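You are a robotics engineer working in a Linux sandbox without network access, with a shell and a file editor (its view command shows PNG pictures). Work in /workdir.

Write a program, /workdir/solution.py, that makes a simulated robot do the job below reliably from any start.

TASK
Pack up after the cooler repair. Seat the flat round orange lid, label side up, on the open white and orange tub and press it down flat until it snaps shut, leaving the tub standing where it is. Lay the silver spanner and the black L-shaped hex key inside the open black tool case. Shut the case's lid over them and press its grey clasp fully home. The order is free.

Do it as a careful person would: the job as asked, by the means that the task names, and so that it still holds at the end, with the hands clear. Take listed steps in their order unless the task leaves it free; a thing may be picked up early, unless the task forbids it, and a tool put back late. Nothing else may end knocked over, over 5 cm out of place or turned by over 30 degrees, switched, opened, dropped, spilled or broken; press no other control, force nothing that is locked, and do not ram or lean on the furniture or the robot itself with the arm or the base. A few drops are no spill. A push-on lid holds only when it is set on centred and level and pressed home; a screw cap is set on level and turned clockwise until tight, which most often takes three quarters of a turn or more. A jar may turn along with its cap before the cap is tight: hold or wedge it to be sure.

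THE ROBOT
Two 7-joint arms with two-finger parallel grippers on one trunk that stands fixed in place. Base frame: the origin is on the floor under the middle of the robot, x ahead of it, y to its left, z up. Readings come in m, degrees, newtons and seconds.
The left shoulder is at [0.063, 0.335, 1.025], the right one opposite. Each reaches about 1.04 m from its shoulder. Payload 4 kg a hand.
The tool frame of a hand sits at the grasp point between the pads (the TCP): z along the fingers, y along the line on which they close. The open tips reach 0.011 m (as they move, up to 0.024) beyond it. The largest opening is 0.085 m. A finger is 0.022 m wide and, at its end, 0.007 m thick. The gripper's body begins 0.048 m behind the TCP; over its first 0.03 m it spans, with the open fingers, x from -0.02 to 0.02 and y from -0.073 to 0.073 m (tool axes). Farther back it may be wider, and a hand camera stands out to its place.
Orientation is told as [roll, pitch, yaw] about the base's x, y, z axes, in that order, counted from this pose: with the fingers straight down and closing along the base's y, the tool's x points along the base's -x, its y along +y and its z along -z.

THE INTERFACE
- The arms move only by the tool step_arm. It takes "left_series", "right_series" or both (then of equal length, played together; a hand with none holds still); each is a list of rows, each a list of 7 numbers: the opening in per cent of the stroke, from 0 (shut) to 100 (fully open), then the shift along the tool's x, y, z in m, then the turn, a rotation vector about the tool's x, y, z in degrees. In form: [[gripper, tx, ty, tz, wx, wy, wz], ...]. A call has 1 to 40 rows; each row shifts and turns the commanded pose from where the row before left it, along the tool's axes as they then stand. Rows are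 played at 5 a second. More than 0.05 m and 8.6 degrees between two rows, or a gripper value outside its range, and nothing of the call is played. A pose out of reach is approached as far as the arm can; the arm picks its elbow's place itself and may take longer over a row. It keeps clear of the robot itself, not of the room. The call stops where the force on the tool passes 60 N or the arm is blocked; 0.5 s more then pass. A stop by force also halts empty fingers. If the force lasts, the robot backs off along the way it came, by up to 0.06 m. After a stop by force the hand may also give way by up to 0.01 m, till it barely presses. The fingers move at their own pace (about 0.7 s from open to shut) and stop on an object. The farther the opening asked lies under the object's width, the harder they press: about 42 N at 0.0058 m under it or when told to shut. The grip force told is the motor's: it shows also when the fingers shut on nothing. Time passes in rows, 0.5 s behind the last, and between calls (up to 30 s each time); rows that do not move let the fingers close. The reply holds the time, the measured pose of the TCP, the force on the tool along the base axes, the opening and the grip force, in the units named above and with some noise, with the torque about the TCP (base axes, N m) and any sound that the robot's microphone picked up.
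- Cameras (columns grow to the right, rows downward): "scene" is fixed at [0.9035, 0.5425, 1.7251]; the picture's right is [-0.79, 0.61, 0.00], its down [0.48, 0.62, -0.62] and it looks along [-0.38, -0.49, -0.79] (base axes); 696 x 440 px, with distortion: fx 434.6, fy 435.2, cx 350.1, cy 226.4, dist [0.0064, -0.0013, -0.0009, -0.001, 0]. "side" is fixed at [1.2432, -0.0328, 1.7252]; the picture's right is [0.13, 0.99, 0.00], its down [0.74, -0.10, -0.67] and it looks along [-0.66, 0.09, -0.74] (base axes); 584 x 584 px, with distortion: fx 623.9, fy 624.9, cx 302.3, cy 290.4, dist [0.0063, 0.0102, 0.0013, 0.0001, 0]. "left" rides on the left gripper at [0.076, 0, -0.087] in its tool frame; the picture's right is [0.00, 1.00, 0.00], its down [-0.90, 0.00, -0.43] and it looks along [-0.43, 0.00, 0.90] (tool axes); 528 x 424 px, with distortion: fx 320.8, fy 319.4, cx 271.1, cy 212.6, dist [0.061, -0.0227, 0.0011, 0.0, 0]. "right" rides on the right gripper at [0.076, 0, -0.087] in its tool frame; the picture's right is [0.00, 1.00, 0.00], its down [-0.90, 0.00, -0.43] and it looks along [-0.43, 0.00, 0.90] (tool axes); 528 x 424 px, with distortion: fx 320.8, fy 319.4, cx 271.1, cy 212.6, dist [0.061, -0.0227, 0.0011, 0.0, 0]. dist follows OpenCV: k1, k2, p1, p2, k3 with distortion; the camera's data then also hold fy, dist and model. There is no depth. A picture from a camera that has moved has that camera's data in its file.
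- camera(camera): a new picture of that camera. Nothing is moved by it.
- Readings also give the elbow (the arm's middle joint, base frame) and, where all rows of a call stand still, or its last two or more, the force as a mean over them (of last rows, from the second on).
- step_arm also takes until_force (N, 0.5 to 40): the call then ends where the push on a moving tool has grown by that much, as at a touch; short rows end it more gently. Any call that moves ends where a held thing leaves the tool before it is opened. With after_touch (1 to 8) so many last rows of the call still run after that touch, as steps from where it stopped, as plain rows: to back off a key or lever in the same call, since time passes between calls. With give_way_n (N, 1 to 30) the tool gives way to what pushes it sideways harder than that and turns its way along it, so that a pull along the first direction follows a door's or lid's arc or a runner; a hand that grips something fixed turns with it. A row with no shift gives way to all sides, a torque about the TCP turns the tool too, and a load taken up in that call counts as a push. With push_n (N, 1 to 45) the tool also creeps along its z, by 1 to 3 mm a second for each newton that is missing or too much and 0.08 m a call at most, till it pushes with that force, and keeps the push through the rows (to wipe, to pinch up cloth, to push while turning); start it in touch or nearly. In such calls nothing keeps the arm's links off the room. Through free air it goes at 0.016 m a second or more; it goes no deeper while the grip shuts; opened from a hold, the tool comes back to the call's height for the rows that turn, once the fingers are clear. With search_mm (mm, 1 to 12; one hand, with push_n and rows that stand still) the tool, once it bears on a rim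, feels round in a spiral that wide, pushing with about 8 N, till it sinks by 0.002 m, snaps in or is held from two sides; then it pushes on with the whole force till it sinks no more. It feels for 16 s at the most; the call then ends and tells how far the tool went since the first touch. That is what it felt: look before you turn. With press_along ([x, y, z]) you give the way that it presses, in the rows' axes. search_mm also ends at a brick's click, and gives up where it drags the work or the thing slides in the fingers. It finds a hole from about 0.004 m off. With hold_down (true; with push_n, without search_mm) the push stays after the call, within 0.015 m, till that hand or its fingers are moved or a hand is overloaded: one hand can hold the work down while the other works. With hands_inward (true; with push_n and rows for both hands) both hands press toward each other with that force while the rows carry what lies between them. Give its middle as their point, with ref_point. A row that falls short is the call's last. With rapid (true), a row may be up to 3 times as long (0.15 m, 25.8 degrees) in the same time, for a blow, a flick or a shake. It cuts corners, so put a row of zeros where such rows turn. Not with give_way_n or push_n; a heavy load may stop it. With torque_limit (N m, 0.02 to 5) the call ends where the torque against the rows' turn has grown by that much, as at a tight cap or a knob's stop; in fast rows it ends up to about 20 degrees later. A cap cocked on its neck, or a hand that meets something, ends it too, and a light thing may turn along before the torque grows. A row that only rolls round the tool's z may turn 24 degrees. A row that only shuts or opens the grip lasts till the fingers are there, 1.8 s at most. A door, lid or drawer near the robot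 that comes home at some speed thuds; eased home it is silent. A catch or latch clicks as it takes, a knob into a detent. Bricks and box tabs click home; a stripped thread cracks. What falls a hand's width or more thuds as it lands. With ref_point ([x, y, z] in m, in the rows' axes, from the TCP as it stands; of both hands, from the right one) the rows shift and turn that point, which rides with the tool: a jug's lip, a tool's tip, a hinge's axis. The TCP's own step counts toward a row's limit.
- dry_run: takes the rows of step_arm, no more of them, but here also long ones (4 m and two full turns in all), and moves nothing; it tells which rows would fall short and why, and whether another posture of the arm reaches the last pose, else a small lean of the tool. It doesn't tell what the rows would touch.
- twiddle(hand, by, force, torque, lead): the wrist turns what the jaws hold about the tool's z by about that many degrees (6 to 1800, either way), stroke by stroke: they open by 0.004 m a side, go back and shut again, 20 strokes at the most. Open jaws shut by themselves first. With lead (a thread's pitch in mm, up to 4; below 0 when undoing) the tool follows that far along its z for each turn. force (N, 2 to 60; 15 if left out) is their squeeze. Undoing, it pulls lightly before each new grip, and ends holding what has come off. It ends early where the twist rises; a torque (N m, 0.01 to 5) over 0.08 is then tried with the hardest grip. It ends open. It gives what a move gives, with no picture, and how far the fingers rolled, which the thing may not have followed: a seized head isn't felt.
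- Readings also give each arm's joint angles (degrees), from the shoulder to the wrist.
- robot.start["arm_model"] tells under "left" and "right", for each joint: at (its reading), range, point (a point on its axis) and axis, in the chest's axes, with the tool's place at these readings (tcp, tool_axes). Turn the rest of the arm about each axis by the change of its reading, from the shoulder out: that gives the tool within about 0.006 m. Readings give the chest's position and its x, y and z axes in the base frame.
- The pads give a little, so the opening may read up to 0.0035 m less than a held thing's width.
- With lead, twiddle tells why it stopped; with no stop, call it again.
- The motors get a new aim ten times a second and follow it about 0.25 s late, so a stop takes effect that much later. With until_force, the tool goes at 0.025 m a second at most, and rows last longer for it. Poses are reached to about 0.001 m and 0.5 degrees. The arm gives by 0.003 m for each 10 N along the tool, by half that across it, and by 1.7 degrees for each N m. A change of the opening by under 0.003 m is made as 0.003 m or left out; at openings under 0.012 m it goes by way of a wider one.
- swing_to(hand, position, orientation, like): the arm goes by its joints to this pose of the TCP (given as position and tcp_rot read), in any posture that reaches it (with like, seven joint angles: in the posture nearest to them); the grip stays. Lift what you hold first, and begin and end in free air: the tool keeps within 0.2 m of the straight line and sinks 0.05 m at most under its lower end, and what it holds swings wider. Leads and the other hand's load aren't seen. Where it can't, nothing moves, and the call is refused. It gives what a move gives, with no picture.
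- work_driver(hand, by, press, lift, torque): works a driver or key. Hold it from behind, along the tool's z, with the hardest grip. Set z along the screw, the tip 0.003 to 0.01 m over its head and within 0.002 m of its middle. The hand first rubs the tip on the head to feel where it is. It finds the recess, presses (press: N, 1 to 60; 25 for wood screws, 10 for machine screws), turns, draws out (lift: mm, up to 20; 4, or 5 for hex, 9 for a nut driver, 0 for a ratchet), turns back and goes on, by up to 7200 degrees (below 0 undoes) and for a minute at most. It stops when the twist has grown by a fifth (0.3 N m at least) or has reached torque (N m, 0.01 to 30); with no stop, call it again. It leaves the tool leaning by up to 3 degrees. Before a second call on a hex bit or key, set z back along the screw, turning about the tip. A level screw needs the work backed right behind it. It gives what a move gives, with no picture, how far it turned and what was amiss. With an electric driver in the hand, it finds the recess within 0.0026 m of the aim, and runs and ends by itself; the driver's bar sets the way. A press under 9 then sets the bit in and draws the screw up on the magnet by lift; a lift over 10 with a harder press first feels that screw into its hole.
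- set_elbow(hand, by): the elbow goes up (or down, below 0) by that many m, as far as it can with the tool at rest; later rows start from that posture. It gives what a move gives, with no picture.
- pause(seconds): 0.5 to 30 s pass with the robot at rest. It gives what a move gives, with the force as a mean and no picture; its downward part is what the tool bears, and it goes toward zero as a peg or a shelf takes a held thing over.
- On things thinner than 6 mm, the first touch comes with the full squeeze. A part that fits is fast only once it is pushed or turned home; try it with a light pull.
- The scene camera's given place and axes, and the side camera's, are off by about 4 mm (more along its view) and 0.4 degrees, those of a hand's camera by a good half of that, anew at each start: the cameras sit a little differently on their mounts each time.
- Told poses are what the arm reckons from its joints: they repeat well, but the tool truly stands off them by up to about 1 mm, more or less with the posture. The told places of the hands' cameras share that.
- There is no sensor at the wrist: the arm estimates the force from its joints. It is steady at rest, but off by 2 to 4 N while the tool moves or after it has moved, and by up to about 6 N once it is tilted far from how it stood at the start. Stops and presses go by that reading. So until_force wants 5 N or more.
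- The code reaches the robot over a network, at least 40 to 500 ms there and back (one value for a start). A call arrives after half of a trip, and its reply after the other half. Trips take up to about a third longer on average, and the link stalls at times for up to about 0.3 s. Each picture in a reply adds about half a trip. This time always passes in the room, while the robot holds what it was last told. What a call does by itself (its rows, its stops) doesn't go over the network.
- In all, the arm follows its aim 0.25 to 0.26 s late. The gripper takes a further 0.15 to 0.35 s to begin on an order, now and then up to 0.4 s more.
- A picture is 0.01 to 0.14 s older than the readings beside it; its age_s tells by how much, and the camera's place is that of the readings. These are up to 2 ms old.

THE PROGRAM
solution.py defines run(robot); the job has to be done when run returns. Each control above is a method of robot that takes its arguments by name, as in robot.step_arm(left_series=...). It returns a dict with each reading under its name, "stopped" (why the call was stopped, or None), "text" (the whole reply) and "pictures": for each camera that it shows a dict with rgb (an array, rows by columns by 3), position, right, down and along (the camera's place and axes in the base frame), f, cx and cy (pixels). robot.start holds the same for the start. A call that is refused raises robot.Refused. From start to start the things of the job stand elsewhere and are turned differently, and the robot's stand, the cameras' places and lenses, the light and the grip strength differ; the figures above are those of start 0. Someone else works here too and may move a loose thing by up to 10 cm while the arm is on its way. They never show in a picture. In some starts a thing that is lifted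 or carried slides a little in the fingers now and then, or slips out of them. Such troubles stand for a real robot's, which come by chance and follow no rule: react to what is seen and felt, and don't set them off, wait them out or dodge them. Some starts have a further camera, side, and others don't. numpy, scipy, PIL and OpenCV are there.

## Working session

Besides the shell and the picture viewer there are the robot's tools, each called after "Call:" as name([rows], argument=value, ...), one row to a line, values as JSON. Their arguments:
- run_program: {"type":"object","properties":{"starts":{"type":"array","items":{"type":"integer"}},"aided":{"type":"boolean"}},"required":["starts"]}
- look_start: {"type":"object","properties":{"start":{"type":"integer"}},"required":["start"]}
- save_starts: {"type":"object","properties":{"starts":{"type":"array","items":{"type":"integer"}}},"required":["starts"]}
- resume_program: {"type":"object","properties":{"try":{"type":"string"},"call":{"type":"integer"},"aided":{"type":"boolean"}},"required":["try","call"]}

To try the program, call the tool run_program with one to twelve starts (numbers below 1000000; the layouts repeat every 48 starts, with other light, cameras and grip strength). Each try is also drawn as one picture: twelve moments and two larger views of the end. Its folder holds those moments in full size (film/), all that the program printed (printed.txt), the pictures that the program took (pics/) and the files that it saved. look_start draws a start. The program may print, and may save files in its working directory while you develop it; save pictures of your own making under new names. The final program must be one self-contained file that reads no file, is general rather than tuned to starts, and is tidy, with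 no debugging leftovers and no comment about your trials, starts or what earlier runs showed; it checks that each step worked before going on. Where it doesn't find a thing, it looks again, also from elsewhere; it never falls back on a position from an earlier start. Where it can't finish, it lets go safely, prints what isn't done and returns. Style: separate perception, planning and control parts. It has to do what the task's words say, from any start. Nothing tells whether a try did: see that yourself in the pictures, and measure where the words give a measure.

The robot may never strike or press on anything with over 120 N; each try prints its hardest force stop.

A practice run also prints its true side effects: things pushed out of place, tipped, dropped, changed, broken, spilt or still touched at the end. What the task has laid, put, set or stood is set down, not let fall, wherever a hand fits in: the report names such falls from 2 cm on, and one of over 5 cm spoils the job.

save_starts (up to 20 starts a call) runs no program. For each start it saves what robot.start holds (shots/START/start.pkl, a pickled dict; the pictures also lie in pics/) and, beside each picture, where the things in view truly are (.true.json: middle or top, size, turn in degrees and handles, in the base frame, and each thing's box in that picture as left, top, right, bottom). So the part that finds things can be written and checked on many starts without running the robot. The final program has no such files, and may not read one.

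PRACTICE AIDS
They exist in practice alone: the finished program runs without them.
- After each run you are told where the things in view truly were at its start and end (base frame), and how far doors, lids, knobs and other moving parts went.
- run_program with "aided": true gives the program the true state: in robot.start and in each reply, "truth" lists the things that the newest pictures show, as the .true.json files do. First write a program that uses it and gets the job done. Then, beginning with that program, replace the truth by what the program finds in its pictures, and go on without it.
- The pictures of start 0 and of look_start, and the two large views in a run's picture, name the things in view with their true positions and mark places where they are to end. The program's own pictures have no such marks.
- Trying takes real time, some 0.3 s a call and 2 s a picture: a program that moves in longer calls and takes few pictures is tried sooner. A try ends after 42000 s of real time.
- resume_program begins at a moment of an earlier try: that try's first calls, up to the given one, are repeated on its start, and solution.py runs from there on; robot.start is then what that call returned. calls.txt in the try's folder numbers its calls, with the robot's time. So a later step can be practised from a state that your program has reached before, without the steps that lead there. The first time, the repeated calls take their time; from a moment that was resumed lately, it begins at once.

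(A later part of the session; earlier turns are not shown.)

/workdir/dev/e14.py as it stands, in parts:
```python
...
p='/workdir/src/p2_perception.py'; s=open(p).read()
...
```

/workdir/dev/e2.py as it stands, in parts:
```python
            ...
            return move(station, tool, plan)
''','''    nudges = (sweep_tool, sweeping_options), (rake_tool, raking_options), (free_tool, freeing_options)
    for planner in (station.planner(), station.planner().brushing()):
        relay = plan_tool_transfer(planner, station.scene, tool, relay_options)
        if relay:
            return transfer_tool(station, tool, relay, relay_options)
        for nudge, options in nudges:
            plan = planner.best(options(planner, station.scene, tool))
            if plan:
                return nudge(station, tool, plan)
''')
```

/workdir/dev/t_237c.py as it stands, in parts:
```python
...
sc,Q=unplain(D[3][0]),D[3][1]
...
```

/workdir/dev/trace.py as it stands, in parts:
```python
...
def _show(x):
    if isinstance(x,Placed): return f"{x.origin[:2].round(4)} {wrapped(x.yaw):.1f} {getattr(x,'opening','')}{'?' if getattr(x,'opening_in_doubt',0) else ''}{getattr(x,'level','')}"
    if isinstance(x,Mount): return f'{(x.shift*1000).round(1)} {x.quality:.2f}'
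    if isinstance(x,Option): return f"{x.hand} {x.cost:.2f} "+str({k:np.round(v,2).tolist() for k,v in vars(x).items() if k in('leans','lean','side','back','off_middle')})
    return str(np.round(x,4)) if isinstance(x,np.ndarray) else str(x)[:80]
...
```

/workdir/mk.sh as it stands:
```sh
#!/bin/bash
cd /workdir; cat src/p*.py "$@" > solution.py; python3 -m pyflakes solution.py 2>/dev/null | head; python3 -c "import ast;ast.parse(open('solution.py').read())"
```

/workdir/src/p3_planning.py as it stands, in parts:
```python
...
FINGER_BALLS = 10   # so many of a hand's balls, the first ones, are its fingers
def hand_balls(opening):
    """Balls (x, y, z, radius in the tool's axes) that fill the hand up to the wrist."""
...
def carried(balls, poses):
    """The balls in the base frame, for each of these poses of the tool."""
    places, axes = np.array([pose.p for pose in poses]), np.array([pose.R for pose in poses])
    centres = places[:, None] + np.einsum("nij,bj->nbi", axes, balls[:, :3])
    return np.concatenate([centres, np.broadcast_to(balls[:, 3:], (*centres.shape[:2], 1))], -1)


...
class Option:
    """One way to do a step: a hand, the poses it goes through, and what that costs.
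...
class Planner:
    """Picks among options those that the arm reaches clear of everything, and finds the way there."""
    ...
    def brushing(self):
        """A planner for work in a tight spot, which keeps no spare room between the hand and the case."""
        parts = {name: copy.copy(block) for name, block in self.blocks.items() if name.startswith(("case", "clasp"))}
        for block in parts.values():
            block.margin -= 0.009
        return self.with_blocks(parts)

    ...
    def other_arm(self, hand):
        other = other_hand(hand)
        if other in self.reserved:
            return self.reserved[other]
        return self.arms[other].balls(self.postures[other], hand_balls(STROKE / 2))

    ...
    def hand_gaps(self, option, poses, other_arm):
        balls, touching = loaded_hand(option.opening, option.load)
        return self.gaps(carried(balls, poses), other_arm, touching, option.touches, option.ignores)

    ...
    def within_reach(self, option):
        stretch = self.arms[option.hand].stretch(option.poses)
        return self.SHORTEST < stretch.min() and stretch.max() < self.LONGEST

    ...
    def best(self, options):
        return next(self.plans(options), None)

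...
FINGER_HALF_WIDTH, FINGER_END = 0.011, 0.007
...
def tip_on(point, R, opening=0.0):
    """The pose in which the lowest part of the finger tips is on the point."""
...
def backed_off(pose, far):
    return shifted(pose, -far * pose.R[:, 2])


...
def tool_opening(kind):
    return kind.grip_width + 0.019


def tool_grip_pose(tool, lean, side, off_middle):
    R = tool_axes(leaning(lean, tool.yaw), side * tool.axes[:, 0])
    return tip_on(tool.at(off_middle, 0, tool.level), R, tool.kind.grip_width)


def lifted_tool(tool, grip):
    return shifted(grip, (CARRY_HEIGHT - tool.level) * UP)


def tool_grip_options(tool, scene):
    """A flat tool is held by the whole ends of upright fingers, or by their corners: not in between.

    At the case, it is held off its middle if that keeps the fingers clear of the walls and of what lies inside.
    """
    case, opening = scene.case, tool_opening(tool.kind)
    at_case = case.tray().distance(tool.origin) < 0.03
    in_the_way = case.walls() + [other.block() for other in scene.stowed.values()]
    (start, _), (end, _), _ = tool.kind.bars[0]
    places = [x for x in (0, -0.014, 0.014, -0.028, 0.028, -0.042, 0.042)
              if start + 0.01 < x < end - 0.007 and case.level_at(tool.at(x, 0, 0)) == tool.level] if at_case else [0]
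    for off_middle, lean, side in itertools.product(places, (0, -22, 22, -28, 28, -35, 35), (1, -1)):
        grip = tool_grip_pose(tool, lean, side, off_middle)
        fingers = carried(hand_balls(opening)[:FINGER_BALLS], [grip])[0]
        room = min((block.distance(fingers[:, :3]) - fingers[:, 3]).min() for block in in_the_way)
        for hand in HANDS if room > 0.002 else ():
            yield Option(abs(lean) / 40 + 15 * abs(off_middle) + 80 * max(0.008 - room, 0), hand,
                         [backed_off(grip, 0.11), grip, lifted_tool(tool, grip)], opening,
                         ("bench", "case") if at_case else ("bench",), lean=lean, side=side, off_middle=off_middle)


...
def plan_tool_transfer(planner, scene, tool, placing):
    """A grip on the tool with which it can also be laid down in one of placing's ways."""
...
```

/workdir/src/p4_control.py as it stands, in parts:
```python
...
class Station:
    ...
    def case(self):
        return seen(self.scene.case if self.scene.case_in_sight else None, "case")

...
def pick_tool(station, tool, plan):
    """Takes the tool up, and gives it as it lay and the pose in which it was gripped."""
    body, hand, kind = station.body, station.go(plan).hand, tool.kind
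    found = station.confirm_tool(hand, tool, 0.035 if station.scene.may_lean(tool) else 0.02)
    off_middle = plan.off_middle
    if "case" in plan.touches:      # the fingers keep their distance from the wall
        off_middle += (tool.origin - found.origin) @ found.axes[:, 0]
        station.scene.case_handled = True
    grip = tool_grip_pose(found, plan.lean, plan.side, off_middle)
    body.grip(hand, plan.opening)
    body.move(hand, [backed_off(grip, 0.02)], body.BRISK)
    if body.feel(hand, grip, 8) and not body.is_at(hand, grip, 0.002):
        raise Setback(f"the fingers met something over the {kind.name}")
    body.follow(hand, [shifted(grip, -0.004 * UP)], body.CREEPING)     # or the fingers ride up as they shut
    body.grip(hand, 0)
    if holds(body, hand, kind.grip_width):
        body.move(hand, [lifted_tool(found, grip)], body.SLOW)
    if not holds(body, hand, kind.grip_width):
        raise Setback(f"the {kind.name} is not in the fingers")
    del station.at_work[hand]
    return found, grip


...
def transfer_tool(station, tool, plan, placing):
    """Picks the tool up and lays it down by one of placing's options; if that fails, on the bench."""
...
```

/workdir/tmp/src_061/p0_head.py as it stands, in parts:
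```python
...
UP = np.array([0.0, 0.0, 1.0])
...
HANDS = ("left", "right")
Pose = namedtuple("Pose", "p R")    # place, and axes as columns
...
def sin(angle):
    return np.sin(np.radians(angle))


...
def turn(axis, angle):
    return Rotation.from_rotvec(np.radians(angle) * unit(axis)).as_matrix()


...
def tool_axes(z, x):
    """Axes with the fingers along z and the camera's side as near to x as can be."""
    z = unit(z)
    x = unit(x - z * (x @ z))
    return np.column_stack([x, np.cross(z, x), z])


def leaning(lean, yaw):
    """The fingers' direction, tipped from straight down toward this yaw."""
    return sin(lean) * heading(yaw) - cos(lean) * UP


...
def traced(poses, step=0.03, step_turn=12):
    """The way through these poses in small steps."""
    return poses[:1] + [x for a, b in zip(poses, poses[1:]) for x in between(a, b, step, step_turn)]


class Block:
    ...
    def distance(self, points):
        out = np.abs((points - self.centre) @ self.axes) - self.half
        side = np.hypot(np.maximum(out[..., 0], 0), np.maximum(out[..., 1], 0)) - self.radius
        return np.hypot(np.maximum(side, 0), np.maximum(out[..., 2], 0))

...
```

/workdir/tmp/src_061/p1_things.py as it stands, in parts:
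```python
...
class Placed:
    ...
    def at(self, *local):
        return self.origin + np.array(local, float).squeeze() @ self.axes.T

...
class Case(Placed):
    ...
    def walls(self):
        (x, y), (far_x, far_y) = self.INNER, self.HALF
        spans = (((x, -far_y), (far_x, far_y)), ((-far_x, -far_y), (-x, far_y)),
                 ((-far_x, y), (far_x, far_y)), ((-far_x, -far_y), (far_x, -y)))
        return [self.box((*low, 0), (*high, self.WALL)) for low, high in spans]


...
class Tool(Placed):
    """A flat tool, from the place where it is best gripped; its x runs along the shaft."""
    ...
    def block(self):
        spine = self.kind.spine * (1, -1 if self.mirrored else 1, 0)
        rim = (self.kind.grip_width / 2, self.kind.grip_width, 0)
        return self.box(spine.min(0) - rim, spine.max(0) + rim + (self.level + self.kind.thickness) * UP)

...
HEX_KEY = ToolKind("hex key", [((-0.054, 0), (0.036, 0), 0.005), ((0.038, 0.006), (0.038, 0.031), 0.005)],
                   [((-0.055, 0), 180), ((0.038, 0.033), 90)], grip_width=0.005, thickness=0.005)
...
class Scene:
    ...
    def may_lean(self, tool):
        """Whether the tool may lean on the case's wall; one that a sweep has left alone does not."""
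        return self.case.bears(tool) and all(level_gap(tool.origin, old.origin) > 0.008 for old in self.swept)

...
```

```bash
cd /workdir && sed -i 's/block.margin -= 0.009/block.margin -= 0.008/' src/p3_planning.py && ./mk.sh dev/trace.py && wc -l solution.py
```

```text
2921 solution.py
```

Call:
resume_program(try="065_start237", call=106, aided=true)

```text
start 237: the program ran to its end; ended at 1417 s after 547 calls; force stops 0; side effects: case key was dropped, not set down; hex key was let fall 4 cm into its place; picture: runs/067_start237/film.png
truly, at the start (base frame, m): hand cleaner tub middle [0.63, 0.265, 0.925], turned -63.0 degrees; spanner middle [0.597, -0.384, 0.883], turned -108.0 degrees; tool case top [0.499, -0.054, 0.884], turned 93.0 degrees; hex key middle [0.605, -0.513, 0.882], turned 36.0 degrees; tool case lid middle [0.505, -0.16, 1.01], turned to 92.1 degrees (shut 0.0, open 105.0); tool case clasp middle [0.493, 0.063, 0.889], turned to 75.0 degrees (shut 0.0, open 75.0); lid middle [0.47, 0.27, 0.885], turned -90.0 degrees; tool case middle [0.517, -0.05, 0.893], turned 93.0 degrees
truly, at the end (base frame, m): hand cleaner tub middle [0.63, 0.265, 0.925], turned -63.0 degrees; spanner middle [0.519, -0.036, 0.887], turned -155.0 degrees; tool case top [0.499, -0.061, 0.884], turned 92.0 degrees; hex key middle [0.66, -0.166, 0.885], turned 151.0 degrees; tool case lid middle [0.502, -0.19, 1.006], turned to 105.0 degrees (shut 0.0, open 105.0); tool case clasp middle [0.496, 0.057, 0.889], turned to 75.0 degrees (shut 0.0, open 75.0); lid middle [0.63, 0.265, 0.968], turned -94.0 degrees
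truly, parts that move: tool case lid turns from 0 (shut) to 105 (open) degrees: 92.1 at the start, 92.1 to 105 on the way, 105 at the end; tool case clasp turns from 0 (shut) to 75 (open) degrees: 75 at the start, 75 to 75 on the way, 75 at the end; plain end carrying handle turns from 0 (shut) to 168 (open) degrees: -0 at the start, -0 to -0 on the way, -0 at the end; cooler latch turns from 0 (shut) to 90 (open) degrees: -0 at the start, -0 to -0 on the way, -0 at the end; cooler lid turns from 0 (shut) to 100 (open) degrees: -0 at the start, -0 to -0 on the way, -0 at the end
setback: the hex key is not seen
not done: the hex key is not in the case; the case is not shut and clasped
```

```bash
cd /workdir && ./mk.sh && grep -n "find_stray\|SETBACK\|plan_tool\|find_tool_again\|pick_tool\|sweep\|free_tool\|rake\|hex key" runs/067_start237/trace.txt | sed -n 12,75p | cut -c1-250
```

```text
52:      find_stray_tool None 4.9s
53:      SETBACK 0 the hex key is not seen
84:      find_stray_tool [ 0.6505 -0.133 ] -147.5 0.0 5.3s
85:      plan_tool_transfer None 0.2s
86:      plan_tool_transfer None 0.5s
93:57 384 grip<free_tool<bring_within_reach l [0.6662, -0.0482, 1.014] F [1.4, 0.2, 0.7] w 0.0   
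94:58 386 move<come_down_on<free_tool l [0.6918, -0.1039, 0.9295] F [1.2, 0.3, 1.9] w 0.0   
95:59 388 feel<come_down_on<free_tool l [0.6919, -0.1035, 0.9155] F [1.0, 0.0, 2.3] w 0.0 stopped in row 9 (left hand): the force on the tool changed by as much   | hex key [[0.662 -0.12 0.885] -155.0 122]
96:60 391 free_tool<bring_within_reach<stow_tool l [0.6833, -0.1708, 0.9146] F [2.9, 4.7, 11.4] w 0.0    | spanner [[0.519 -0.036 0.887] -155.0 1] | tool case [92.0] | hex key [[0.66 -0.166 0.885] 150.0 119] |  case lid [[0.503 -0.19 1.006] 105.0] | 
97:61 394 move<free_tool<bring_within_reach l [0.655, -0.1283, 0.9859] F [0.9, -0.9, -0.3] w 0.0    | hex key [[0.657 -0.169 0.885] 144.0 117] |  case lid [[0.502 -0.19 1.006] 105.0]
98:62 395 move<free_tool<bring_within_reach l [0.6593, -0.126, 0.9966] F [0.2, -0.7, -1.3] w 0.0   
118:      find_stray_tool [ 0.6498 -0.172 ] 137.8 0.0 5.8s
119:      plan_tool_transfer None 0.7s
120:      plan_tool_transfer None 1.6s
123:77 442 grip<free_tool<bring_within_reach r [0.6482, -0.2749, 1.0051] F [-0.8, 1.0, -0.5] w 0.0   
124:78 444 move<come_down_on<free_tool r [0.6707, -0.204, 0.9291] F [-1.5, -0.3, -1.6] w 0.0   
125:79 447 feel<come_down_on<free_tool r [0.6706, -0.2042, 0.9037] F [-0.6, 1.2, -0.4] w 0.0    | hex key [[0.66 -0.164 0.885] 148.0 117]
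126:80 449 free_tool<bring_within_reach<stow_tool r [0.6639, -0.2456, 0.9033] F [0.4, 7.3, 10.4] w 0.0   
127:81 452 move<free_tool<bring_within_reach r [0.6425, -0.319, 0.9811] F [-0.9, 0.4, -1.3] w 0.0   
128:82 453 move<free_tool<bring_within_reach r [0.6445, -0.3117, 0.9885] F [0.4, -0.8, -1.8] w 0.0   
144:      find_stray_tool [ 0.651  -0.1635] 138.0 0.0 6.7s
145:      plan_tool_transfer None 0.8s
146:      plan_tool_transfer None 1.6s
153:97 500 grip<free_tool<bring_within_reach r [0.6708, -0.2567, 1.0135] F [0.6, 0.5, -1.3] w 0.0   
154:98 502 move<come_down_on<free_tool r [0.6891, -0.1972, 0.9296] F [-1.1, -0.3, -0.2] w 0.0   
155:99 504 feel<come_down_on<free_tool r [0.6889, -0.1974, 0.9145] F [-1.8, 1.1, 0.6] w 0.0 stopped in row 8 (right hand): the force on the tool changed by as muc  
156:100 507 free_tool<bring_within_reach<stow_tool r [0.6787, -0.2596, 0.9041] F [-0.4, 7.8, 12.0] w 0.0    | hex key [[0.66 -0.164 0.885] 149.0 117]
157:101 510 move<free_tool<bring_within_reach r [0.6604, -0.321, 0.9891] F [-0.4, -0.3, -0.5] w 0.0   
158:102 511 move<free_tool<bring_within_reach r [0.6614, -0.3152, 0.9964] F [-1.3, 0.1, -0.8] w 0.0   
178:      find_stray_tool [ 0.6515 -0.1657] 143.8 0.0 5.6s
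179:      plan_tool_transfer None 0.7s
180:      plan_tool_transfer None 1.6s
183:117 566 grip<free_tool<bring_within_reach r [0.6695, -0.2699, 1.0046] F [0.7, 0.2, 0.0] w 0.0   
184:118 568 move<come_down_on<free_tool r [0.6916, -0.2001, 0.9295] F [-1.1, -1.4, -1.0] w 0.0   
185:119 570 feel<come_down_on<free_tool r [0.6915, -0.2002, 0.9127] F [-0.9, 0.9, -0.4] w 0.0 stopped in row 9 (right hand): the force on the tool changed by as muc   | hex key [[0.66 -0.163 0.885] 149.0 117]
186:120 573 free_tool<bring_within_reach<stow_tool r [0.6594, -0.2538, 0.9035] F [3.9, 8.3, 11.8] w 0.0    | hex key [[0.66 -0.163 0.885] 150.0 118]
187:121 575 move<free_tool<bring_within_reach r [0.6353, -0.3249, 0.9798] F [-1.2, 1.0, -2.3] w 0.0   
188:122 576 move<free_tool<bring_within_reach r [0.6375, -0.3184, 0.9898] F [-0.3, 0.6, -1.8] w 0.0   
204:      find_stray_tool [ 0.6498 -0.1612] 138.2 0.0 6.6s
205:      plan_tool_transfer None 0.6s
206:      plan_tool_transfer None 1.1s
209:133 618 grip<free_tool<bring_within_reach r [0.6502, -0.264, 1.0056] F [0.6, 1.1, -1.0] w 0.0   
210:134 620 move<come_down_on<free_tool r [0.6709, -0.1933, 0.9292] F [-2.5, -0.2, -2.3] w 0.0   
211:135 622 feel<come_down_on<free_tool r [0.6713, -0.1932, 0.9167] F [-0.3, 0.7, -0.8] w 0.0 stopped in row 7 (right hand): the force on the tool changed by as muc   | hex key [[0.661 -0.163 0.885] 150.0 118]
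212:136 625 free_tool<bring_within_reach<stow_tool r [0.6604, -0.2545, 0.9032] F [0.6, 8.8, 13.5] w 0.0   
213:137 628 move<free_tool<bring_within_reach r [0.6405, -0.3283, 0.9812] F [-0.8, -0.6, -0.8] w 0.0   
214:138 629 move<free_tool<bring_within_reach r [0.6418, -0.3209, 0.9889] F [-0.6, -0.4, -2.5] w 0.0   
230:      find_stray_tool [ 0.6515 -0.164 ] 140.8 0.0 6.1s
231:      plan_tool_transfer None 0.6s
232:      plan_tool_transfer None 1.3s
235:149 666 grip<free_tool<bring_within_reach r [0.6607, -0.2671, 1.0053] F [-0.9, 0.4, 0.1] w 0.0   
236:150 668 move<come_down_on<free_tool r [0.6824, -0.1965, 0.9299] F [-0.5, 0.9, -0.2] w 0.0   
237:151 670 feel<come_down_on<free_tool r [0.6822, -0.1965, 0.913] F [-1.2, 0.3, -0.8] w 0.0 stopped in row 9 (right hand): the force on the tool changed by as muc   | hex key [[0.661 -0.162 0.885] 150.0 118]
238:152 673 free_tool<bring_within_reach<stow_tool r [0.6713, -0.2596, 0.9052] F [1.1, 8.6, 11.8] w 0.0   
239:153 676 move<free_tool<bring_within_reach r [0.6511, -0.3303, 0.9822] F [-1.2, 0.3, -1.8] w 0.0   
240:154 676 move<free_tool<bring_within_reach r [0.6522, -0.3238, 0.9881] F [-1.1, -0.2, -1.4] w 0.0   
255:      find_stray_tool [ 0.6523 -0.1635] 145.2 0.0 6.6s
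256:      plan_tool_transfer None 0.7s
257:      plan_tool_transfer None 1.5s
260:164 722 grip<free_tool<bring_within_reach r [0.6707, -0.2668, 1.0054] F [-0.1, -0.1, -0.8] w 0.0   
261:165 724 move<come_down_on<free_tool r [0.6925, -0.1963, 0.9289] F [-1.2, -0.7, -0.6] w 0.0   
262:166 726 feel<come_down_on<free_tool r [0.693, -0.1965, 0.9132] F [-0.1, -0.1, 0.4] w 0.0 stopped in row 8 (right hand): the force on the tool changed by as muc  
263:167 730 free_tool<bring_within_reach<stow_tool r [0.6606, -0.2506, 0.9035] F [4.5, 7.6, 11.8] w 0.0    | hex key [[0.659 -0.165 0.885] 151.0 116]
264:168 732 move<free_tool<bring_within_reach r [0.6373, -0.3208, 0.9814] F [-1.9, -0.5, -2.0] w 0.0   
```

```bash
cd /workdir && cat > dev/t_237g.py <<'EOF'
__name__='x'
exec(open('/workdir/dev/t_237c.py').read())
pl=Planner(arms,sc,Q); case=sc.case
for tool in (Tool(HEX_KEY,0.6505,-0.133,212.5,True),Tool(HEX_KEY,0.648,-0.126,204,True),Tool(HEX_KEY,0.651,-0.164,145,True)):
    rows=[]
    for off,lean,roll,side,hand in itertools.product((0,-0.014,-0.028,-0.042),(0,-11,11,-22,22,-28,28),(0,-15,15),(1,-1),HANDS):
        R=turn(tool.axes[:,0],roll)@tool_axes(leaning(lean,tool.yaw),side*tool.axes[:,0]); g=tip_on(tool.at(off,0,0),R,0.024 if roll else 0.005)
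        o=Option(0,hand,[backed_off(g,0.11),g,lifted_tool(tool,g)],0.024,('bench','case'))
        fingers = carried(hand_balls(0.024)[:FINGER_BALLS], [g])[0]
        room = min((block.distance(fingers[:, :3]) - fingers[:, 3]).min() for block in case.walls())
        if pl.within_reach(o) and room>0.002:
            G=dict(zip(['arm']+list(pl.blocks),pl.hand_gaps(o,traced(o.poses),pl.other_arm(o.hand)).min(1))); h=G.pop('case handle'); k=min(G,key=G.get)
            rows.append((G[k].round(3),k,hand,off,lean,roll,side,'handle',h.round(3),'wall',room.round(3)))
    print(tool.yaw,*[' '.join(map(str,r)) for r in sorted(rows,reverse=True)[:5]],sep='\n   ')
    print(' no roll',*[' '.join(map(str,r)) for r in sorted(rows,reverse=True) if r[5]==0][:5],sep='\n   ')
EOF
python3 dev/t_237g.py
```

```text
212.5
   0.008 case lid right -0.028 -11 15 -1 handle -0.002 wall 0.026
   0.008 case lid left -0.028 -11 15 -1 handle -0.002 wall 0.026
   0.006 cooler right -0.014 0 15 -1 handle 0.001 wall 0.011
   0.005 cooler right -0.042 -11 15 -1 handle 0.004 wall 0.038
   0.005 cooler left -0.042 -11 15 -1 handle 0.004 wall 0.038
 no roll
   -0.007 cooler right -0.028 -11 0 -1 handle -0.009 wall 0.021
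   -0.008 case lid right -0.042 -22 0 -1 handle -0.004 wall 0.028
   -0.009 case lid right -0.014 -11 0 -1 handle -0.009 wall 0.01
   -0.011 cooler right -0.014 0 0 -1 handle -0.006 wall 0.006
   -0.015 cooler right -0.042 -11 0 -1 handle -0.001 wall 0.033
204
   0.009 cooler right -0.042 -22 15 -1 handle 0.001 wall 0.034
   0.009 cooler left -0.042 -22 15 -1 handle 0.001 wall 0.034
   0.009 case lid right -0.028 0 15 1 handle -0.003 wall 0.023
   0.007 cooler right -0.014 -11 15 -1 handle -0.002 wall 0.015
   0.007 cooler left -0.014 -11 15 -1 handle -0.002 wall 0.015
 no roll
   -0.004 case lid right -0.028 0 0 1 handle -0.009 wall 0.02
   -0.007 cooler right -0.014 -11 0 -1 handle -0.009 wall 0.012
   -0.009 case lid right -0.014 0 0 1 handle -0.009 wall 0.007
   -0.009 case lid right -0.042 -11 0 1 handle 0.002 wall 0.037
   -0.009 case lid right -0.042 -22 0 -1 handle -0.001 wall 0.031
145
   -0.009 case lid right -0.042 11 -15 -1 handle 0.043 wall 0.041
   -0.01 case lid right -0.028 0 0 -1 handle 0.043 wall 0.039
   -0.011 cooler right -0.042 0 0 -1 handle 0.053 wall 0.052
   -0.011 case lid right -0.028 0 0 1 handle 0.043 wall 0.039
   -0.015 case lid right -0.028 -11 15 1 handle 0.043 wall 0.041
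 no roll
   -0.01 case lid right -0.028 0 0 -1 handle 0.043 wall 0.039
   -0.011 cooler right -0.042 0 0 -1 handle 0.053 wall 0.052
   -0.011 case lid right -0.028 0 0 1 handle 0.043 wall 0.039
   -0.017 case lid right -0.042 -11 0 1 handle 0.055 wall 0.057
   -0.017 case lid right -0.042 -11 0 -1 handle 0.055 wall 0.057
```

```bash
cd /workdir && cat > dev/e3.py <<'EOF'
from dev.ed import sub
sub('p3','''def tool_grip_pose(tool, lean, side, off_middle):
    R = tool_axes(leaning(lean, tool.yaw), side * tool.axes[:, 0])
    return tip_on(tool.at(off_middle, 0, tool.level), R, tool.kind.grip_width)
''','''def tool_grip_pose(tool, off_middle, lean, roll, side):
    """The fingers across the tool's shaft; they lean along it, and are rolled about it."""
    point, rolled = tool.at(off_middle, 0, tool.level), turn(tool.axes[:, 0], roll)
    pose = tip_on(point, tool_axes(leaning(lean, tool.yaw), side * tool.axes[:, 0]), tool.kind.grip_width)
    lower_tip = (tool_opening(tool.kind) / 2 + FINGER_END) * sin(abs(roll))
    return Pose(point + rolled @ (pose.p - point) + lower_tip * UP, rolled @ pose.R)
''')
sub('p3','''    At the case, it is held off its middle if that keeps the fingers clear of the walls and of what lies inside.
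''','''    At the case, it is held off its middle if that keeps the fingers clear of the walls and of what lies inside.
    Where a wall raises it, the hand may also be rolled.
''')
sub('p3','''    for off_middle, lean, side in itertools.product(places, (0, -22, 22, -28, 28, -35, 35), (1, -1)):
        grip = tool_grip_pose(tool, lean, side, off_middle)
''','''    rolls = (0, -12, 12, -20, 20) if scene.may_lean(tool) else [0]
    for off_middle, lean, roll, side in itertools.product(places, (0, -22, 22, -28, 28, -35, 35), rolls, (1, -1)):
        grip = tool_grip_pose(tool, off_middle, lean, roll, side)
''')
sub('p3','''Option(abs(lean) / 40 + 15 * abs(off_middle) + 80 * max(0.008 - room, 0), hand,
                         [backed_off(grip, 0.11), grip, lifted_tool(tool, grip)], opening,
                         ("bench", "case") if at_case else ("bench",), lean=lean, side=side, off_middle=off_middle)''',
'''Option(abs(lean) / 40 + abs(roll) / 8 + 15 * abs(off_middle) + 80 * max(0.008 - room, 0), hand,
                         [backed_off(grip, 0.11), grip, lifted_tool(tool, grip)], opening,
                         ("bench", "case") if at_case else ("bench",), off_middle=off_middle, slant=(lean, roll, side))''')
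sub('p4','tool_grip_pose(found, plan.lean, plan.side, off_middle)','tool_grip_pose(found, off_middle, *plan.slant)')
sub('p4','''    nudges = (sweep_tool, sweeping_options), (rake_tool, raking_options), (free_tool, freeing_options)
    for planner in (station.planner(), station.planner().brushing()):
        relay = plan_tool_transfer(planner, station.scene, tool, relay_options)
        if relay:
            return transfer_tool(station, tool, relay, relay_options)
        for nudge, options in nudges:
            plan = planner.best(options(planner, station.scene, tool))
            if plan:
                return nudge(station, tool, plan)
''','''    scene, planners = station.scene, (station.planner(), station.planner().brushing())
    for planner in planners:
        relay = plan_tool_transfer(planner, scene, tool, relay_options)
        if relay:
            return transfer_tool(station, tool, relay, relay_options)
    nudges = (sweep_tool, sweeping_options), (rake_tool, raking_options), (free_tool, freeing_options)
    for planner, (nudge, options) in itertools.product(planners, nudges):
        plan = planner.best(options(planner, scene, tool))
        if plan:
            return nudge(station, tool, plan)
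''')
sub('dev/trace.py',"'off_middle')","'off_middle','slant')")
EOF
PYTHONPATH=. python3 dev/e3.py && awk 'length>120' src/*.py; grep -n "tool_grip_pose" src/*.py
cat > dev/t_237f.py <<'EOF'
__name__='x'
exec(open('/workdir/dev/t_237c.py').read())
for tool in(Tool(HEX_KEY,0.6505,-0.133,212.5,True),Tool(HEX_KEY,0.646,-0.126,206,True),Tool(HEX_KEY,0.653,-0.123,216,True),Tool(HEX_KEY,0.656,-0.129,221,True),Tool(HEX_KEY,0.648,-0.138,218,False),Tool(HEX_KEY,0.651,-0.164,145,True)):
    pl=Planner(arms,sc,Q)
    for name,f in(('stow',lambda:plan_tool_transfer(pl,sc,tool,stowing_options)),('relay',lambda:plan_tool_transfer(pl,sc,tool,relay_options)),('brush',lambda:plan_tool_transfer(pl.brushing(),sc,tool,relay_options))):
        t=time.time();p=f(); print(tool.yaw,name,p and (p.hand,round(p.cost,2),p.off_middle,p.slant),round(time.time()-t,1))
        if p: break
EOF
python3 dev/t_237f.py
```

```text
src/p3_planning.py:430:def tool_grip_pose(tool, off_middle, lean, roll, side):
src/p3_planning.py:456:        grip = tool_grip_pose(tool, off_middle, lean, roll, side)
src/p4_control.py:367:    grip = tool_grip_pose(found, off_middle, *plan.slant)
212.5 stow None 2.9
212.5 relay None 3.1
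212.5 brush ('left', np.float64(3.96), -0.042, (-22, 12, -1)) 19.7
206 stow None 4.4
206 relay None 3.6
206 brush ('left', np.float64(3.97), -0.042, (-22, 12, -1)) 16.1
216 stow None 3.1
216 relay None 2.7
216 brush ('right', np.float64(2.45), -0.042, (-22, 0, -1)) 8.4
221 stow None 5.0
221 relay None 4.1
221 brush ('left', np.float64(4.12), -0.042, (-22, 12, -1)) 22.2
218 stow None 2.8
218 relay None 2.3
218 brush None 2.3
145 stow None 9.8
145 relay None 7.2
145 brush ('right', np.float64(4.92), -0.028, (22, -20, -1)) 12.7
```

```bash
cd /workdir && ./mk.sh dev/trace.py && wc -l solution.py
```

```text
2927 solution.py
```

Call:
resume_program(try="065_start237", call=106, aided=true)

```text
start 237: the program ran to its end; ended at 1318 s after 650 calls; force stops 0; side effects: case key was dropped, not set down; hex key was let fall 23 cm into its place; picture: runs/068_start237/film.png
truly, at the start (base frame, m): hand cleaner tub middle [0.63, 0.265, 0.925], turned -63.0 degrees; spanner middle [0.597, -0.384, 0.883], turned -108.0 degrees; tool case top [0.499, -0.054, 0.884], turned 93.0 degrees; hex key middle [0.605, -0.513, 0.882], turned 36.0 degrees; tool case lid middle [0.505, -0.16, 1.01], turned to 92.1 degrees (shut 0.0, open 105.0); tool case clasp middle [0.493, 0.063, 0.889], turned to 75.0 degrees (shut 0.0, open 75.0); lid middle [0.47, 0.27, 0.885], turned -90.0 degrees; tool case middle [0.517, -0.05, 0.893], turned 93.0 degrees
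truly, at the end (base frame, m): hand cleaner tub middle [0.632, 0.265, 0.925], turned -63.0 degrees; spanner middle [0.519, -0.033, 0.887], turned -153.0 degrees; tool case top [0.508, -0.059, 0.884], turned 90.0 degrees; hex key middle [0.556, -0.086, 0.886], turned 24.0 degrees; tool case lid middle [0.508, -0.059, 0.91], turned to -0.0 degrees (shut 0.0, open 105.0); tool case clasp middle [0.508, 0.051, 0.905], turned to 0.0 degrees (shut 0.0, open 75.0); lid middle [0.632, 0.265, 0.968], turned -83.0 degrees
truly, parts that move: tool case lid turns from 0 (shut) to 105 (open) degrees: 92.1 at the start, -0 to 105 on the way, -0 at the end; tool case clasp turns from 0 (shut) to 75 (open) degrees: 75 at the start, -0 to 75 on the way, 0 at the end; plain end carrying handle turns from 0 (shut) to 168 (open) degrees: -0 at the start, -0 to -0 on the way, -0 at the end; cooler latch turns from 0 (shut) to 90 (open) degrees: -0 at the start, -0 to -0 on the way, -0 at the end; cooler lid turns from 0 (shut) to 100 (open) degrees: -0 at the start, -0 to -0 on the way, -0 at the end
setback: the hex key is not seen
setback: the hex key is not seen
setback: the hex key is not seen
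setback: the hex key is not seen
setback: the hex key is not seen
setback: the hex key is not seen
setback: the hex key is not seen
setback: the hex key is not seen
setback: the hex key is not seen
setback: the hex key is not seen
setback: the hex key is not seen
setback: the right arm was stopped: stopped in row 17 (right hand): the held thing left the tool; the commanded pose is now the measured one
done
```

```bash
cd /workdir && ./mk.sh && grep -n "find_stray\|SETBACK\|plan_tool\|find_tool_again\|pick_tool\|sweep\|free_tool\|rake\|hex key\|lay_tool\|carry_tool" runs/068_start237/trace.txt | sed -n 17,90p | grep -v "not seen" | cut -c1-230
```

```text
52:      find_stray_tool None 5.8s
85:      find_stray_tool None 6.8s
117:      find_stray_tool None 4.8s
151:      find_stray_tool None 4.9s
184:      find_stray_tool None 7.0s
214:      find_stray_tool None 5.5s
246:      find_stray_tool None 7.8s
278:      find_stray_tool None 9.0s
309:      find_stray_tool None 5.7s
421:      find_stray_tool None 6.6s
453:      find_stray_tool None 5.9s
483:      find_stray_tool [ 0.6605 -0.136 ] -132.5 0.0 5.6s
484:      plan_tool_transfer None 4.0s
485:      plan_tool_transfer None 3.2s
486:      plan_tool_transfer right 4.39 {'off_middle': -0.04, 'slant': [-22, 12, -1]} 6.3s
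489:330 VIEW 111 right confirm_tool<pick_tool<transfe 
491:      find_tool_again [ 0.6563 -0.1372] -144.8 0.0 2.1s
492:331 1124 grip<pick_tool<transfer_tool r [0.6426, -0.1166, 1.0097] F [-0.3, 1.3, -1.5] w 0.0244   
493:332 1126 move<pick_tool<transfer_tool r [0.6834, -0.1061, 0.9281] F [-1.0, 0.0, -0.5] w 0.0244   
494:333 1128 feel<pick_tool<transfer_tool r [0.6918, -0.1057, 0.9095] F [-0.5, 1.1, -0.4] w 0.0244   
495:334 1130 pick_tool<transfer_tool<bring_within_reach r [0.6919, -0.1056, 0.9092] F [-1.6, 0.4, 3.1] w 0.0244   
496:335 1131 grip<pick_tool<transfer_tool r [0.6924, -0.1057, 0.9075] F [0.3, -0.2, 2.2] w 0.0053    | hex key [[0.655 -0.123 0.888] -147.0 134]
497:336 1133 move<pick_tool<transfer_tool r [0.6912, -0.1054, 0.958] F [0.2, 0.2, -1.1] w 0.0053    | hex key [[0.654 -0.122 0.939] -148.0 135]
498:337 1142 move<carry_tool<transfer_tool r [0.5768, -0.3203, 1.1194] F [-0.9, 0.4, -0.2] w 0.0 stopped in row 17 (right hand): the held thing left the tool; the comm ['heard: thud']  | hex key [[0.504 -0.435 0.892] 102.0 149] | 
499:      SETBACK 11 the right arm was stopped: stopped in row 17 (right hand): the held thing left the tool; the commanded pose is now the measured one
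500:338 1144 grip<travel<go r [0.5768, -0.3204, 1.1192] F [-1.4, 0.1, 0.0] w 0.0848    | hex key [[0.511 -0.434 0.882] 100.0 180]
507:      plan_tool_transfer right 0.60 {'off_middle': 0, 'slant': [22, 0, -1]} 11.9s
509:343 VIEW 114 right confirm_tool<pick_tool<transfe 
511:      find_tool_again [ 0.4968 -0.432 ] 98.8 0.0 0.5s
512:344 1168 grip<pick_tool<transfer_tool r [0.5026, -0.4664, 1.009] F [-1.7, -0.2, -1.5] w 0.0239   
513:345 1170 move<pick_tool<transfer_tool r [0.4985, -0.4376, 0.9255] F [-0.6, -1.2, -1.3] w 0.0239   
514:346 1172 feel<pick_tool<transfer_tool r [0.4968, -0.4305, 0.9066] F [-0.9, 0.5, -0.5] w 0.0239   
515:347 1173 pick_tool<transfer_tool<stow_tool r [0.497, -0.4306, 0.9061] F [-1.9, 1.3, 5.2] w 0.0239   
516:348 1175 grip<pick_tool<transfer_tool r [0.4967, -0.4315, 0.9064] F [-1.5, -0.6, 6.1] w 0.0061    | hex key [[0.512 -0.434 0.883] 101.0 180]
517:349 1177 move<pick_tool<transfer_tool r [0.4965, -0.4303, 0.9552] F [-1.6, -1.1, -1.5] w 0.0061    | hex key [[0.512 -0.433 0.931] 101.0 180]
518:350 1184 move<carry_tool<transfer_tool r [0.5511, -0.0719, 0.9548] F [-1.5, 1.0, -1.7] w 0.0061    | hex key [[0.553 -0.088 0.931] 25.0 180]
519:351 1185 move<lay_tool<transfer_tool r [0.5509, -0.072, 0.9313] F [0.3, -1.1, 0.9] w 0.0061    | hex key [[0.553 -0.088 0.907] 25.0 180]
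520:352 1187 feel<lay_tool<transfer_tool r [0.5507, -0.071, 0.9139] F [-1.1, 1.6, 3.5] w 0.0061    | hex key [[0.552 -0.087 0.887] 24.0 171]
521:353 1189 grip<lay_tool<transfer_tool r [0.5509, -0.0717, 0.9138] F [-1.7, -0.1, 0.5] w 0.0239    | hex key [[0.553 -0.088 0.886] 24.0 180]
522:354 1192 move<lay_tool<transfer_tool r [0.5223, -0.0844, 1.03] F [-0.6, 1.9, -1.5] w 0.0239   
539:367 1225 grip<shut_case<close_clasp r [0.3768, -0.1854, 1.0725] F [-1.9, 0.6, -1.4] w 0.046    | hex key [[0.553 -0.087 0.886] 24.0 180] |  case lid [[0.506 -0.189 1.006] 104.3]
541:369 1239 move<shut_case<close_clasp r [0.3885, 0.0095, 0.9453] F [-1.9, 1.3, -0.9] w 0.046    | spanner [[0.518 -0.034 0.887] -153.0 1] | hex key [[0.554 -0.087 0.886] 24.0 180] |  case lid [[0.507 -0.061 0.921] 6.2] | ase cla
571:389 1283 grip<raise_flap<close_clasp l [0.5089, 0.0746, 0.9092] F [2.7, 3.2, 2.1] w 0.0279    | spanner [[0.519 -0.033 0.887] -153.0 1] | hex key [[0.556 -0.086 0.886] 24.0 180] |  case lid [[0.508 -0.059 0.91] -0.0] | ase cla
575:393 1292 grip<press_clasp<close_clasp l [0.509, 0.1, 0.9303] F [1.0, 0.4, 0.6] w 0.0    | hex key [[0.556 -0.085 0.886] 24.0 180] |  case lid [[0.509 -0.058 0.91] -0.0]
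576:394 1295 feel<press_clasp<close_clasp l [0.5088, 0.0697, 0.9301] F [1.4, 2.9, 0.7] w 0.0 stopped in row 13 (left hand): the force on the tool changed by as muc   | spanner [[0.52 -0.032 0.887] -153.0 1] | hex key [[0.557 -0.08
577:395 1298 press<press_clasp<close_clasp l [0.5097, 0.065, 0.9309] F [-2.3, 11.8, 4.6] w 0.0  ['heard: click']  | spanner [[0.52 -0.033 0.887] -153.0 1] | hex key [[0.557 -0.086 0.886] 24.0 180] |  case lid [[0.509 -0.059 0.91] 
580:398 1303 ease_off<close_clasp<carry_out r [0.5096, -0.1201, 0.9678] F [-1.0, -1.3, -2.0] w 0.0    | spanner [[0.519 -0.033 0.887] -153.0 1] | hex key [[0.556 -0.086 0.886] 24.0 180] |  case lid [[0.508 -0.059 0.91] -0.0] | ase
```

```bash
cd /workdir && echo "slips per run:"; for d in runs/06[2-5]_start*; do n=$(grep -c "held thing\|slipped" $d/printed.txt); [ $n -gt 0 ] && echo -n "${d##*start}:$n "; done; echo; grep -h "held thing left" runs/*/trace.txt | wc -l; grep "held thing left\|the held thi" runs/*/trace.txt | grep -v SETBACK | awk -F'[][]' '{split($2,a,","); if (a[3]+0>0.99) print}' | cut -c1-210
cat > dev/x_peek.py <<'EOF'


def run(robot):
    r = robot.start
    print({k: r[k] for k in ("clock", "right_position", "right_tcp_rot", "right_wrist_force", "right_grip_width", "text")})
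    for t in r.get("truth", []):
        if t["name"] in ("hex key", "tool case lid"):
            print(t["name"], t.get("centre"), t.get("now"), t.get("tilt"))
EOF
./mk.sh dev/x_peek.py
```

```text
slips per run:
192:1 198:1 201:1 205:1 207:2 209:2 215:1 220:1 221:1 225:3 234:5 237:3 
79
runs/016_start0/trace.txt:16 42 move<travel<go r [0.6374, 0.0262, 1.0324] F [-1.0, -0.8, -0.2] w 0.0 stopped in row 19 (right hand): the held thing left the tool; the comm ['heard: thud']  | spanner [[0.697 -0.
runs/024_start19/trace.txt:17 48 swing<travel<go r [0.6591, -0.3804, 1.0456] F [-1.0, -0.3, 0.3] w 0.0 stopped (right hand): the held thing left the tool; the commanded pose ['heard: thud']  | spanner [[0.664 -
runs/024_start19/trace.txt:31 77 move<pick_tool<transfer_tool r [0.6619, -0.3727, 1.0134] F [-1.0, 1.6, -1.2] w 0.0 stopped in row 5 (right hand): the held thing left the tool; the comma   | spanner [[0.663 -0.
runs/024_start19/trace.txt:80 189 swing<travel<go r [0.6481, -0.2736, 1.184] F [-2.4, -0.4, 2.4] w 0.0 stopped (right hand): the held thing left the tool; the commanded pose ['heard: thud']  | hex key [[0.593 -
runs/027_start3/trace.txt:40 90 swing<travel<go r [0.6399, -0.3131, 1.0141] F [0.3, -1.5, -1.3] w 0.0 stopped (right hand): the held thing left the tool; the commanded pose ['heard: thud']  | hex key [[0.64 -0.
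runs/027_start3/trace.txt:54 118 swing<travel<go r [0.5567, -0.1403, 1.2088] F [-1.3, 1.4, 2.2] w 0.0 stopped (right hand): the held thing left the tool; the commanded pose ['heard: thud']  | hex key [[0.52 -0.
runs/027_start3/trace.txt:88 184 move<pick_tool<transfer_tool r [0.5251, -0.1764, 1.0078] F [-0.4, 0.8, -0.3] w 0.0 stopped in row 5 (right hand): the held thing left the tool; the comma   | hex key [[0.399 -0.
runs/030_start3/trace.txt:158 331 move<travel<go r [0.5285, 0.2541, 1.0238] F [1.2, 1.1, 0.1] w 0.0 stopped in row 5 (right hand): the held thing left the tool; the comma   | lid [[0.599 0.357 0.906] 20.0 160]
runs/043_start29/trace.txt:226 565 move<travel<go l [0.3193, 0.4782, 1.0186] F [1.4, -0.2, 2.6] w 0.0 stopped in row 6 (left hand): the held thing left the tool; the comman   | lid [[0.372 0.478 0.893] 158.0 17
runs/054_start59/trace.txt:20 50 move<carry_tool<transfer_tool r [0.5964, -0.4085, 1.0792] F [0.5, 0.9, 0.3] w 0.0 stopped in row 7 (right hand): the held thing left the tool; the comma ['heard: thud']  | spann
runs/054_start59/trace.txt:37 80 move<carry_tool<transfer_tool r [0.5956, -0.4087, 1.1186] F [0.7, 0.0, -0.7] w 0.0 stopped in row 8 (right hand): the held thing left the tool; the comma ['heard: thud']  | span
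runs/068_start237/trace.txt:337 1142 move<carry_tool<transfer_tool r [0.5768, -0.3203, 1.1194] F [-0.9, 0.4, -0.2] w 0.0 stopped in row 17 (right hand): the held thing left the tool; the comm ['heard: thud']  |
```

Call:
resume_program(try="065_start237", call=102, aided=true)

```text
start 237: the program ran to its end; ended at 225 s after 0 calls; force stops 0; side effects: case key was dropped, not set down; hex key was let fall 24 cm into its place; picture: runs/069_start237/film.png
truly, at the start (base frame, m): hand cleaner tub middle [0.63, 0.265, 0.925], turned -63.0 degrees; spanner middle [0.597, -0.384, 0.883], turned -108.0 degrees; tool case top [0.499, -0.054, 0.884], turned 93.0 degrees; hex key middle [0.605, -0.513, 0.882], turned 36.0 degrees; tool case lid middle [0.505, -0.16, 1.01], turned to 92.1 degrees (shut 0.0, open 105.0); tool case clasp middle [0.493, 0.063, 0.889], turned to 75.0 degrees (shut 0.0, open 75.0); lid middle [0.47, 0.27, 0.885], turned -90.0 degrees; tool case middle [0.517, -0.05, 0.893], turned 93.0 degrees
truly, at the end (base frame, m): hand cleaner tub middle [0.63, 0.265, 0.925], turned -63.0 degrees; spanner middle [0.515, -0.052, 0.887], turned -137.0 degrees; tool case top [0.499, -0.054, 0.884], turned 93.0 degrees; hex key middle [0.648, -0.119, 0.889], turned -157.0 degrees; tool case lid middle [0.506, -0.183, 1.006], turned to 105.0 degrees (shut 0.0, open 105.0); tool case clasp middle [0.493, 0.063, 0.889], turned to 75.0 degrees (shut 0.0, open 75.0); tool case middle [0.517, -0.05, 0.893], turned 93.0 degrees
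truly, parts that move: tool case lid turns from 0 (shut) to 105 (open) degrees: 92.1 at the start, 92.1 to 105 on the way, 105 at the end; tool case clasp turns from 0 (shut) to 75 (open) degrees: 75 at the start, 75 to 75 on the way, 75 at the end; cooler latch turns from 0 (shut) to 90 (open) degrees: -0 at the start, -0 to -0 on the way, -0 at the end; cooler lid turns from 0 (shut) to 100 (open) degrees: -0 at the start, -0 to -0 on the way, -0 at the end; plain end carrying handle turns from 0 (shut) to 168 (open) degrees: -0 at the start, -0 to -0 on the way, -0 at the end
{'clock': 224.5, 'right_position': [0.4884, -0.0834, 1.1692], 'right_tcp_rot': [0.1, 0.0, 153.1], 'right_wrist_force': [-0.1, 0.6, -1.3], 'right_grip_width': 0.0, 'text': "clock: 224.5\nleft_position: [0.4398, 0.3603, 1.3501]\nleft_tcp_rot: [0.0, 43.0, -180.0]\nleft_wrist_force: [1.1, 1.1, -0.7]\nleft_moment: [0.0, -0.05, 0.15]\nleft_grip_width: 0.0853\nleft_grip_force: 0.1\nleft_joint angles: [-10.7, -14.8, 0.0, 77.4, -7.5, 75.1, 9.8]\nleft_elbow: [-0.047, 0.3151, 1.432]\nright_position: [0.4884, -0.0834, 1.1692]\nright_tcp_rot: [0.1, 0.0, 153.1]\nright_wrist_force: [-0.1, 0.6, -1.3]\nright_moment: [0.0, -0.14, 0.05]\nright_grip_width: 0.0\nright_grip_force: 20.9\nright_joint angles: [27.7, 27.1, -4.5, 48.5, 2.1, 104.6, -58.0]\nright_elbow: [0.2321, -0.246, 1.4]\nright joints allow a turn about the tool's z of: [130.0, -250.0]\nchest position: [-0.0, -0.0, 1.0248]\nchest axes: [[1.0, 0.0, 0.0], [0.0, 1.0, 0.0001], [0.0, -0.0001, 1.0]]\nheard: thud\nstopped in row 16 (right hand): the held thing left the tool; the commanded pose is now the measured one"}
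hex key [0.644, -0.112, 0.905] None 162
tool case lid [0.506, -0.183, 1.006] 105.0 None
```

Call:
resume_program(try="065_start237", call=84, aided=true)

```text
start 237: the program ran to its end; ended at 181 s after 0 calls; force stops 0; side effects: case key was dropped, not set down; hex key was let fall 25 cm into its place; picture: runs/070_start237/film.png
truly, at the start (base frame, m): hand cleaner tub middle [0.63, 0.265, 0.925], turned -63.0 degrees; spanner middle [0.597, -0.384, 0.883], turned -108.0 degrees; tool case top [0.499, -0.054, 0.884], turned 93.0 degrees; hex key middle [0.605, -0.513, 0.882], turned 36.0 degrees; tool case lid middle [0.505, -0.16, 1.01], turned to 92.1 degrees (shut 0.0, open 105.0); tool case clasp middle [0.493, 0.063, 0.889], turned to 75.0 degrees (shut 0.0, open 75.0); lid middle [0.47, 0.27, 0.885], turned -90.0 degrees; tool case middle [0.517, -0.05, 0.893], turned 93.0 degrees
truly, at the end (base frame, m): hand cleaner tub middle [0.63, 0.265, 0.925], turned -63.0 degrees; spanner middle [0.515, -0.051, 0.887], turned -138.0 degrees; tool case top [0.499, -0.054, 0.884], turned 93.0 degrees; hex key middle [0.576, -0.262, 0.882], turned -126.0 degrees; tool case lid middle [0.505, -0.162, 1.01], turned to 93.1 degrees (shut 0.0, open 105.0); tool case clasp middle [0.493, 0.063, 0.889], turned to 75.0 degrees (shut 0.0, open 75.0)
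truly, parts that move: tool case lid turns from 0 (shut) to 105 (open) degrees: 92.1 at the start, 92.1 to 93.1 on the way, 93.1 at the end; tool case clasp turns from 0 (shut) to 75 (open) degrees: 75 at the start, 75 to 75 on the way, 75 at the end; cooler latch turns from 0 (shut) to 90 (open) degrees: -0 at the start, -0 to -0 on the way, -0 at the end; cooler lid turns from 0 (shut) to 100 (open) degrees: -0 at the start, -0 to -0 on the way, -0 at the end; plain end carrying handle turns from 0 (shut) to 168 (open) degrees: -0 at the start, -0 to -0 on the way, -0 at the end
{'clock': 181.3, 'right_position': [0.4391, -0.3806, 1.3497], 'right_tcp_rot': [-0.5, 42.9, 179.6], 'right_wrist_force': [-1.0, 1.1, -0.9], 'right_grip_width': 0.0853, 'text': "clock: 181.3\nleft_position: [0.44, 0.3603, 1.35]\nleft_tcp_rot: [0.0, 43.0, -180.0]\nleft_wrist_force: [0.7, 0.9, -1.2]\nleft_moment: [0.07, -0.16, 0.15]\nleft_grip_width: 0.0853\nleft_grip_force: 0.1\nleft_joint angles: [-10.7, -14.8, 0.0, 77.3, -7.5, 75.1, 9.8]\nleft_elbow: [-0.047, 0.3151, 1.432]\nright_position: [0.4391, -0.3806, 1.3497]\nright_tcp_rot: [-0.5, 42.9, 179.6]\nright_wrist_force: [-1.0, 1.1, -0.9]\nright_moment: [-0.16, -0.09, -0.13]\nright_grip_width: 0.0853\nright_grip_force: 0.0\nright_joint angles: [35.6, -18.9, 27.1, 77.8, 12.9, 76.0, -4.7]\nright_elbow: [-0.0449, -0.413, 1.424]\nright joints allow a turn about the tool's z of: [190.0, -220.0]\nchest position: [-0.0, 0.0001, 1.0248]\nchest axes: [[1.0, 0.0, 0.0], [0.0, 1.0, 0.0], [0.0, 0.0, 1.0]]"}
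hex key [0.576, -0.262, 0.882] None 0
tool case lid [0.505, -0.162, 1.01] 93.1 None
```

```bash
cd /workdir && ./mk.sh && sed -n 1,60p runs/065_start237/calls.txt | awk '{printf "%s:%s:%s ", $1,$2,substr($4,1,4)}'; echo; cat runs/065_start234/printed.txt | cut -c1-100; cat runs/054_start59/printed.txt | cut -c1-100
```

```text
1:0.4:dry_ 2:8.0:swin 3:15.9:swin 4:16.1:came 5:16.4:came 6:16.8:dry_ 7:16.9:dry_ 8:19.9:step 9:20.1:came 10:20.4:dry_ 11:20.6:dry_ 12:23.5:step 13:32.2:came 14:32.5:came 15:45.8:dry_ 16:46.0:dry_ 17:48.8:step 18:49.0:came 19:51.1:step 20:53.0:step 21:55.1:step 22:56.1:step 23:57.8:step 24:59.8:step 25:60.0:came 26:60.4:came 27:64.3:dry_ 28:70.2:step 29:70.3:came 30:70.6:came 31:71.8:step 32:73.9:step 33:75.4:step 34:77.7:step 35:79.5:step 36:79.7:came 37:80.0:came 38:80.3:came 39:83.6:swin 40:85.7:swin 41:85.8:came 42:86.1:came 43:89.1:came 44:89.4:came 45:109.1:dry_ 46:109.3:dry_ 47:112.3:step 48:112.5:came 49:114.9:step 50:116.8:step 51:118.9:step 52:120.0:step 53:121.6:step 54:123.7:step 55:123.9:came 56:124.2:came 57:126.0:dry_ 58:128.7:step 59:128.9:dry_ 60:129.2:dry_ 
setback: the right arm was stopped: stopped in row 10 (right hand): the held thing left the tool; th
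setback: the right arm was stopped: stopped in row 7 (right hand): the held thing left the tool; the
setback: the right arm was stopped: stopped in row 7 (right hand): the held thing left the tool; the
setback: the right arm was stopped: stopped in row 5 (right hand): the held thing left the tool; the
setback: the right arm was stopped: stopped in row 8 (right hand): the held thing left the tool; the
done
setback: the right hand was stopped: stopped in row 7 (right hand): the held thing left the tool; th
setback: the right hand was stopped: stopped in row 8 (right hand): the held thing left the tool; th
setback: the right hand was stopped: stopped in row 7 (right hand): the held thing left the tool; th
setback: the right hand was stopped: stopped in row 8 (right hand): the held thing left the tool; th
done
```

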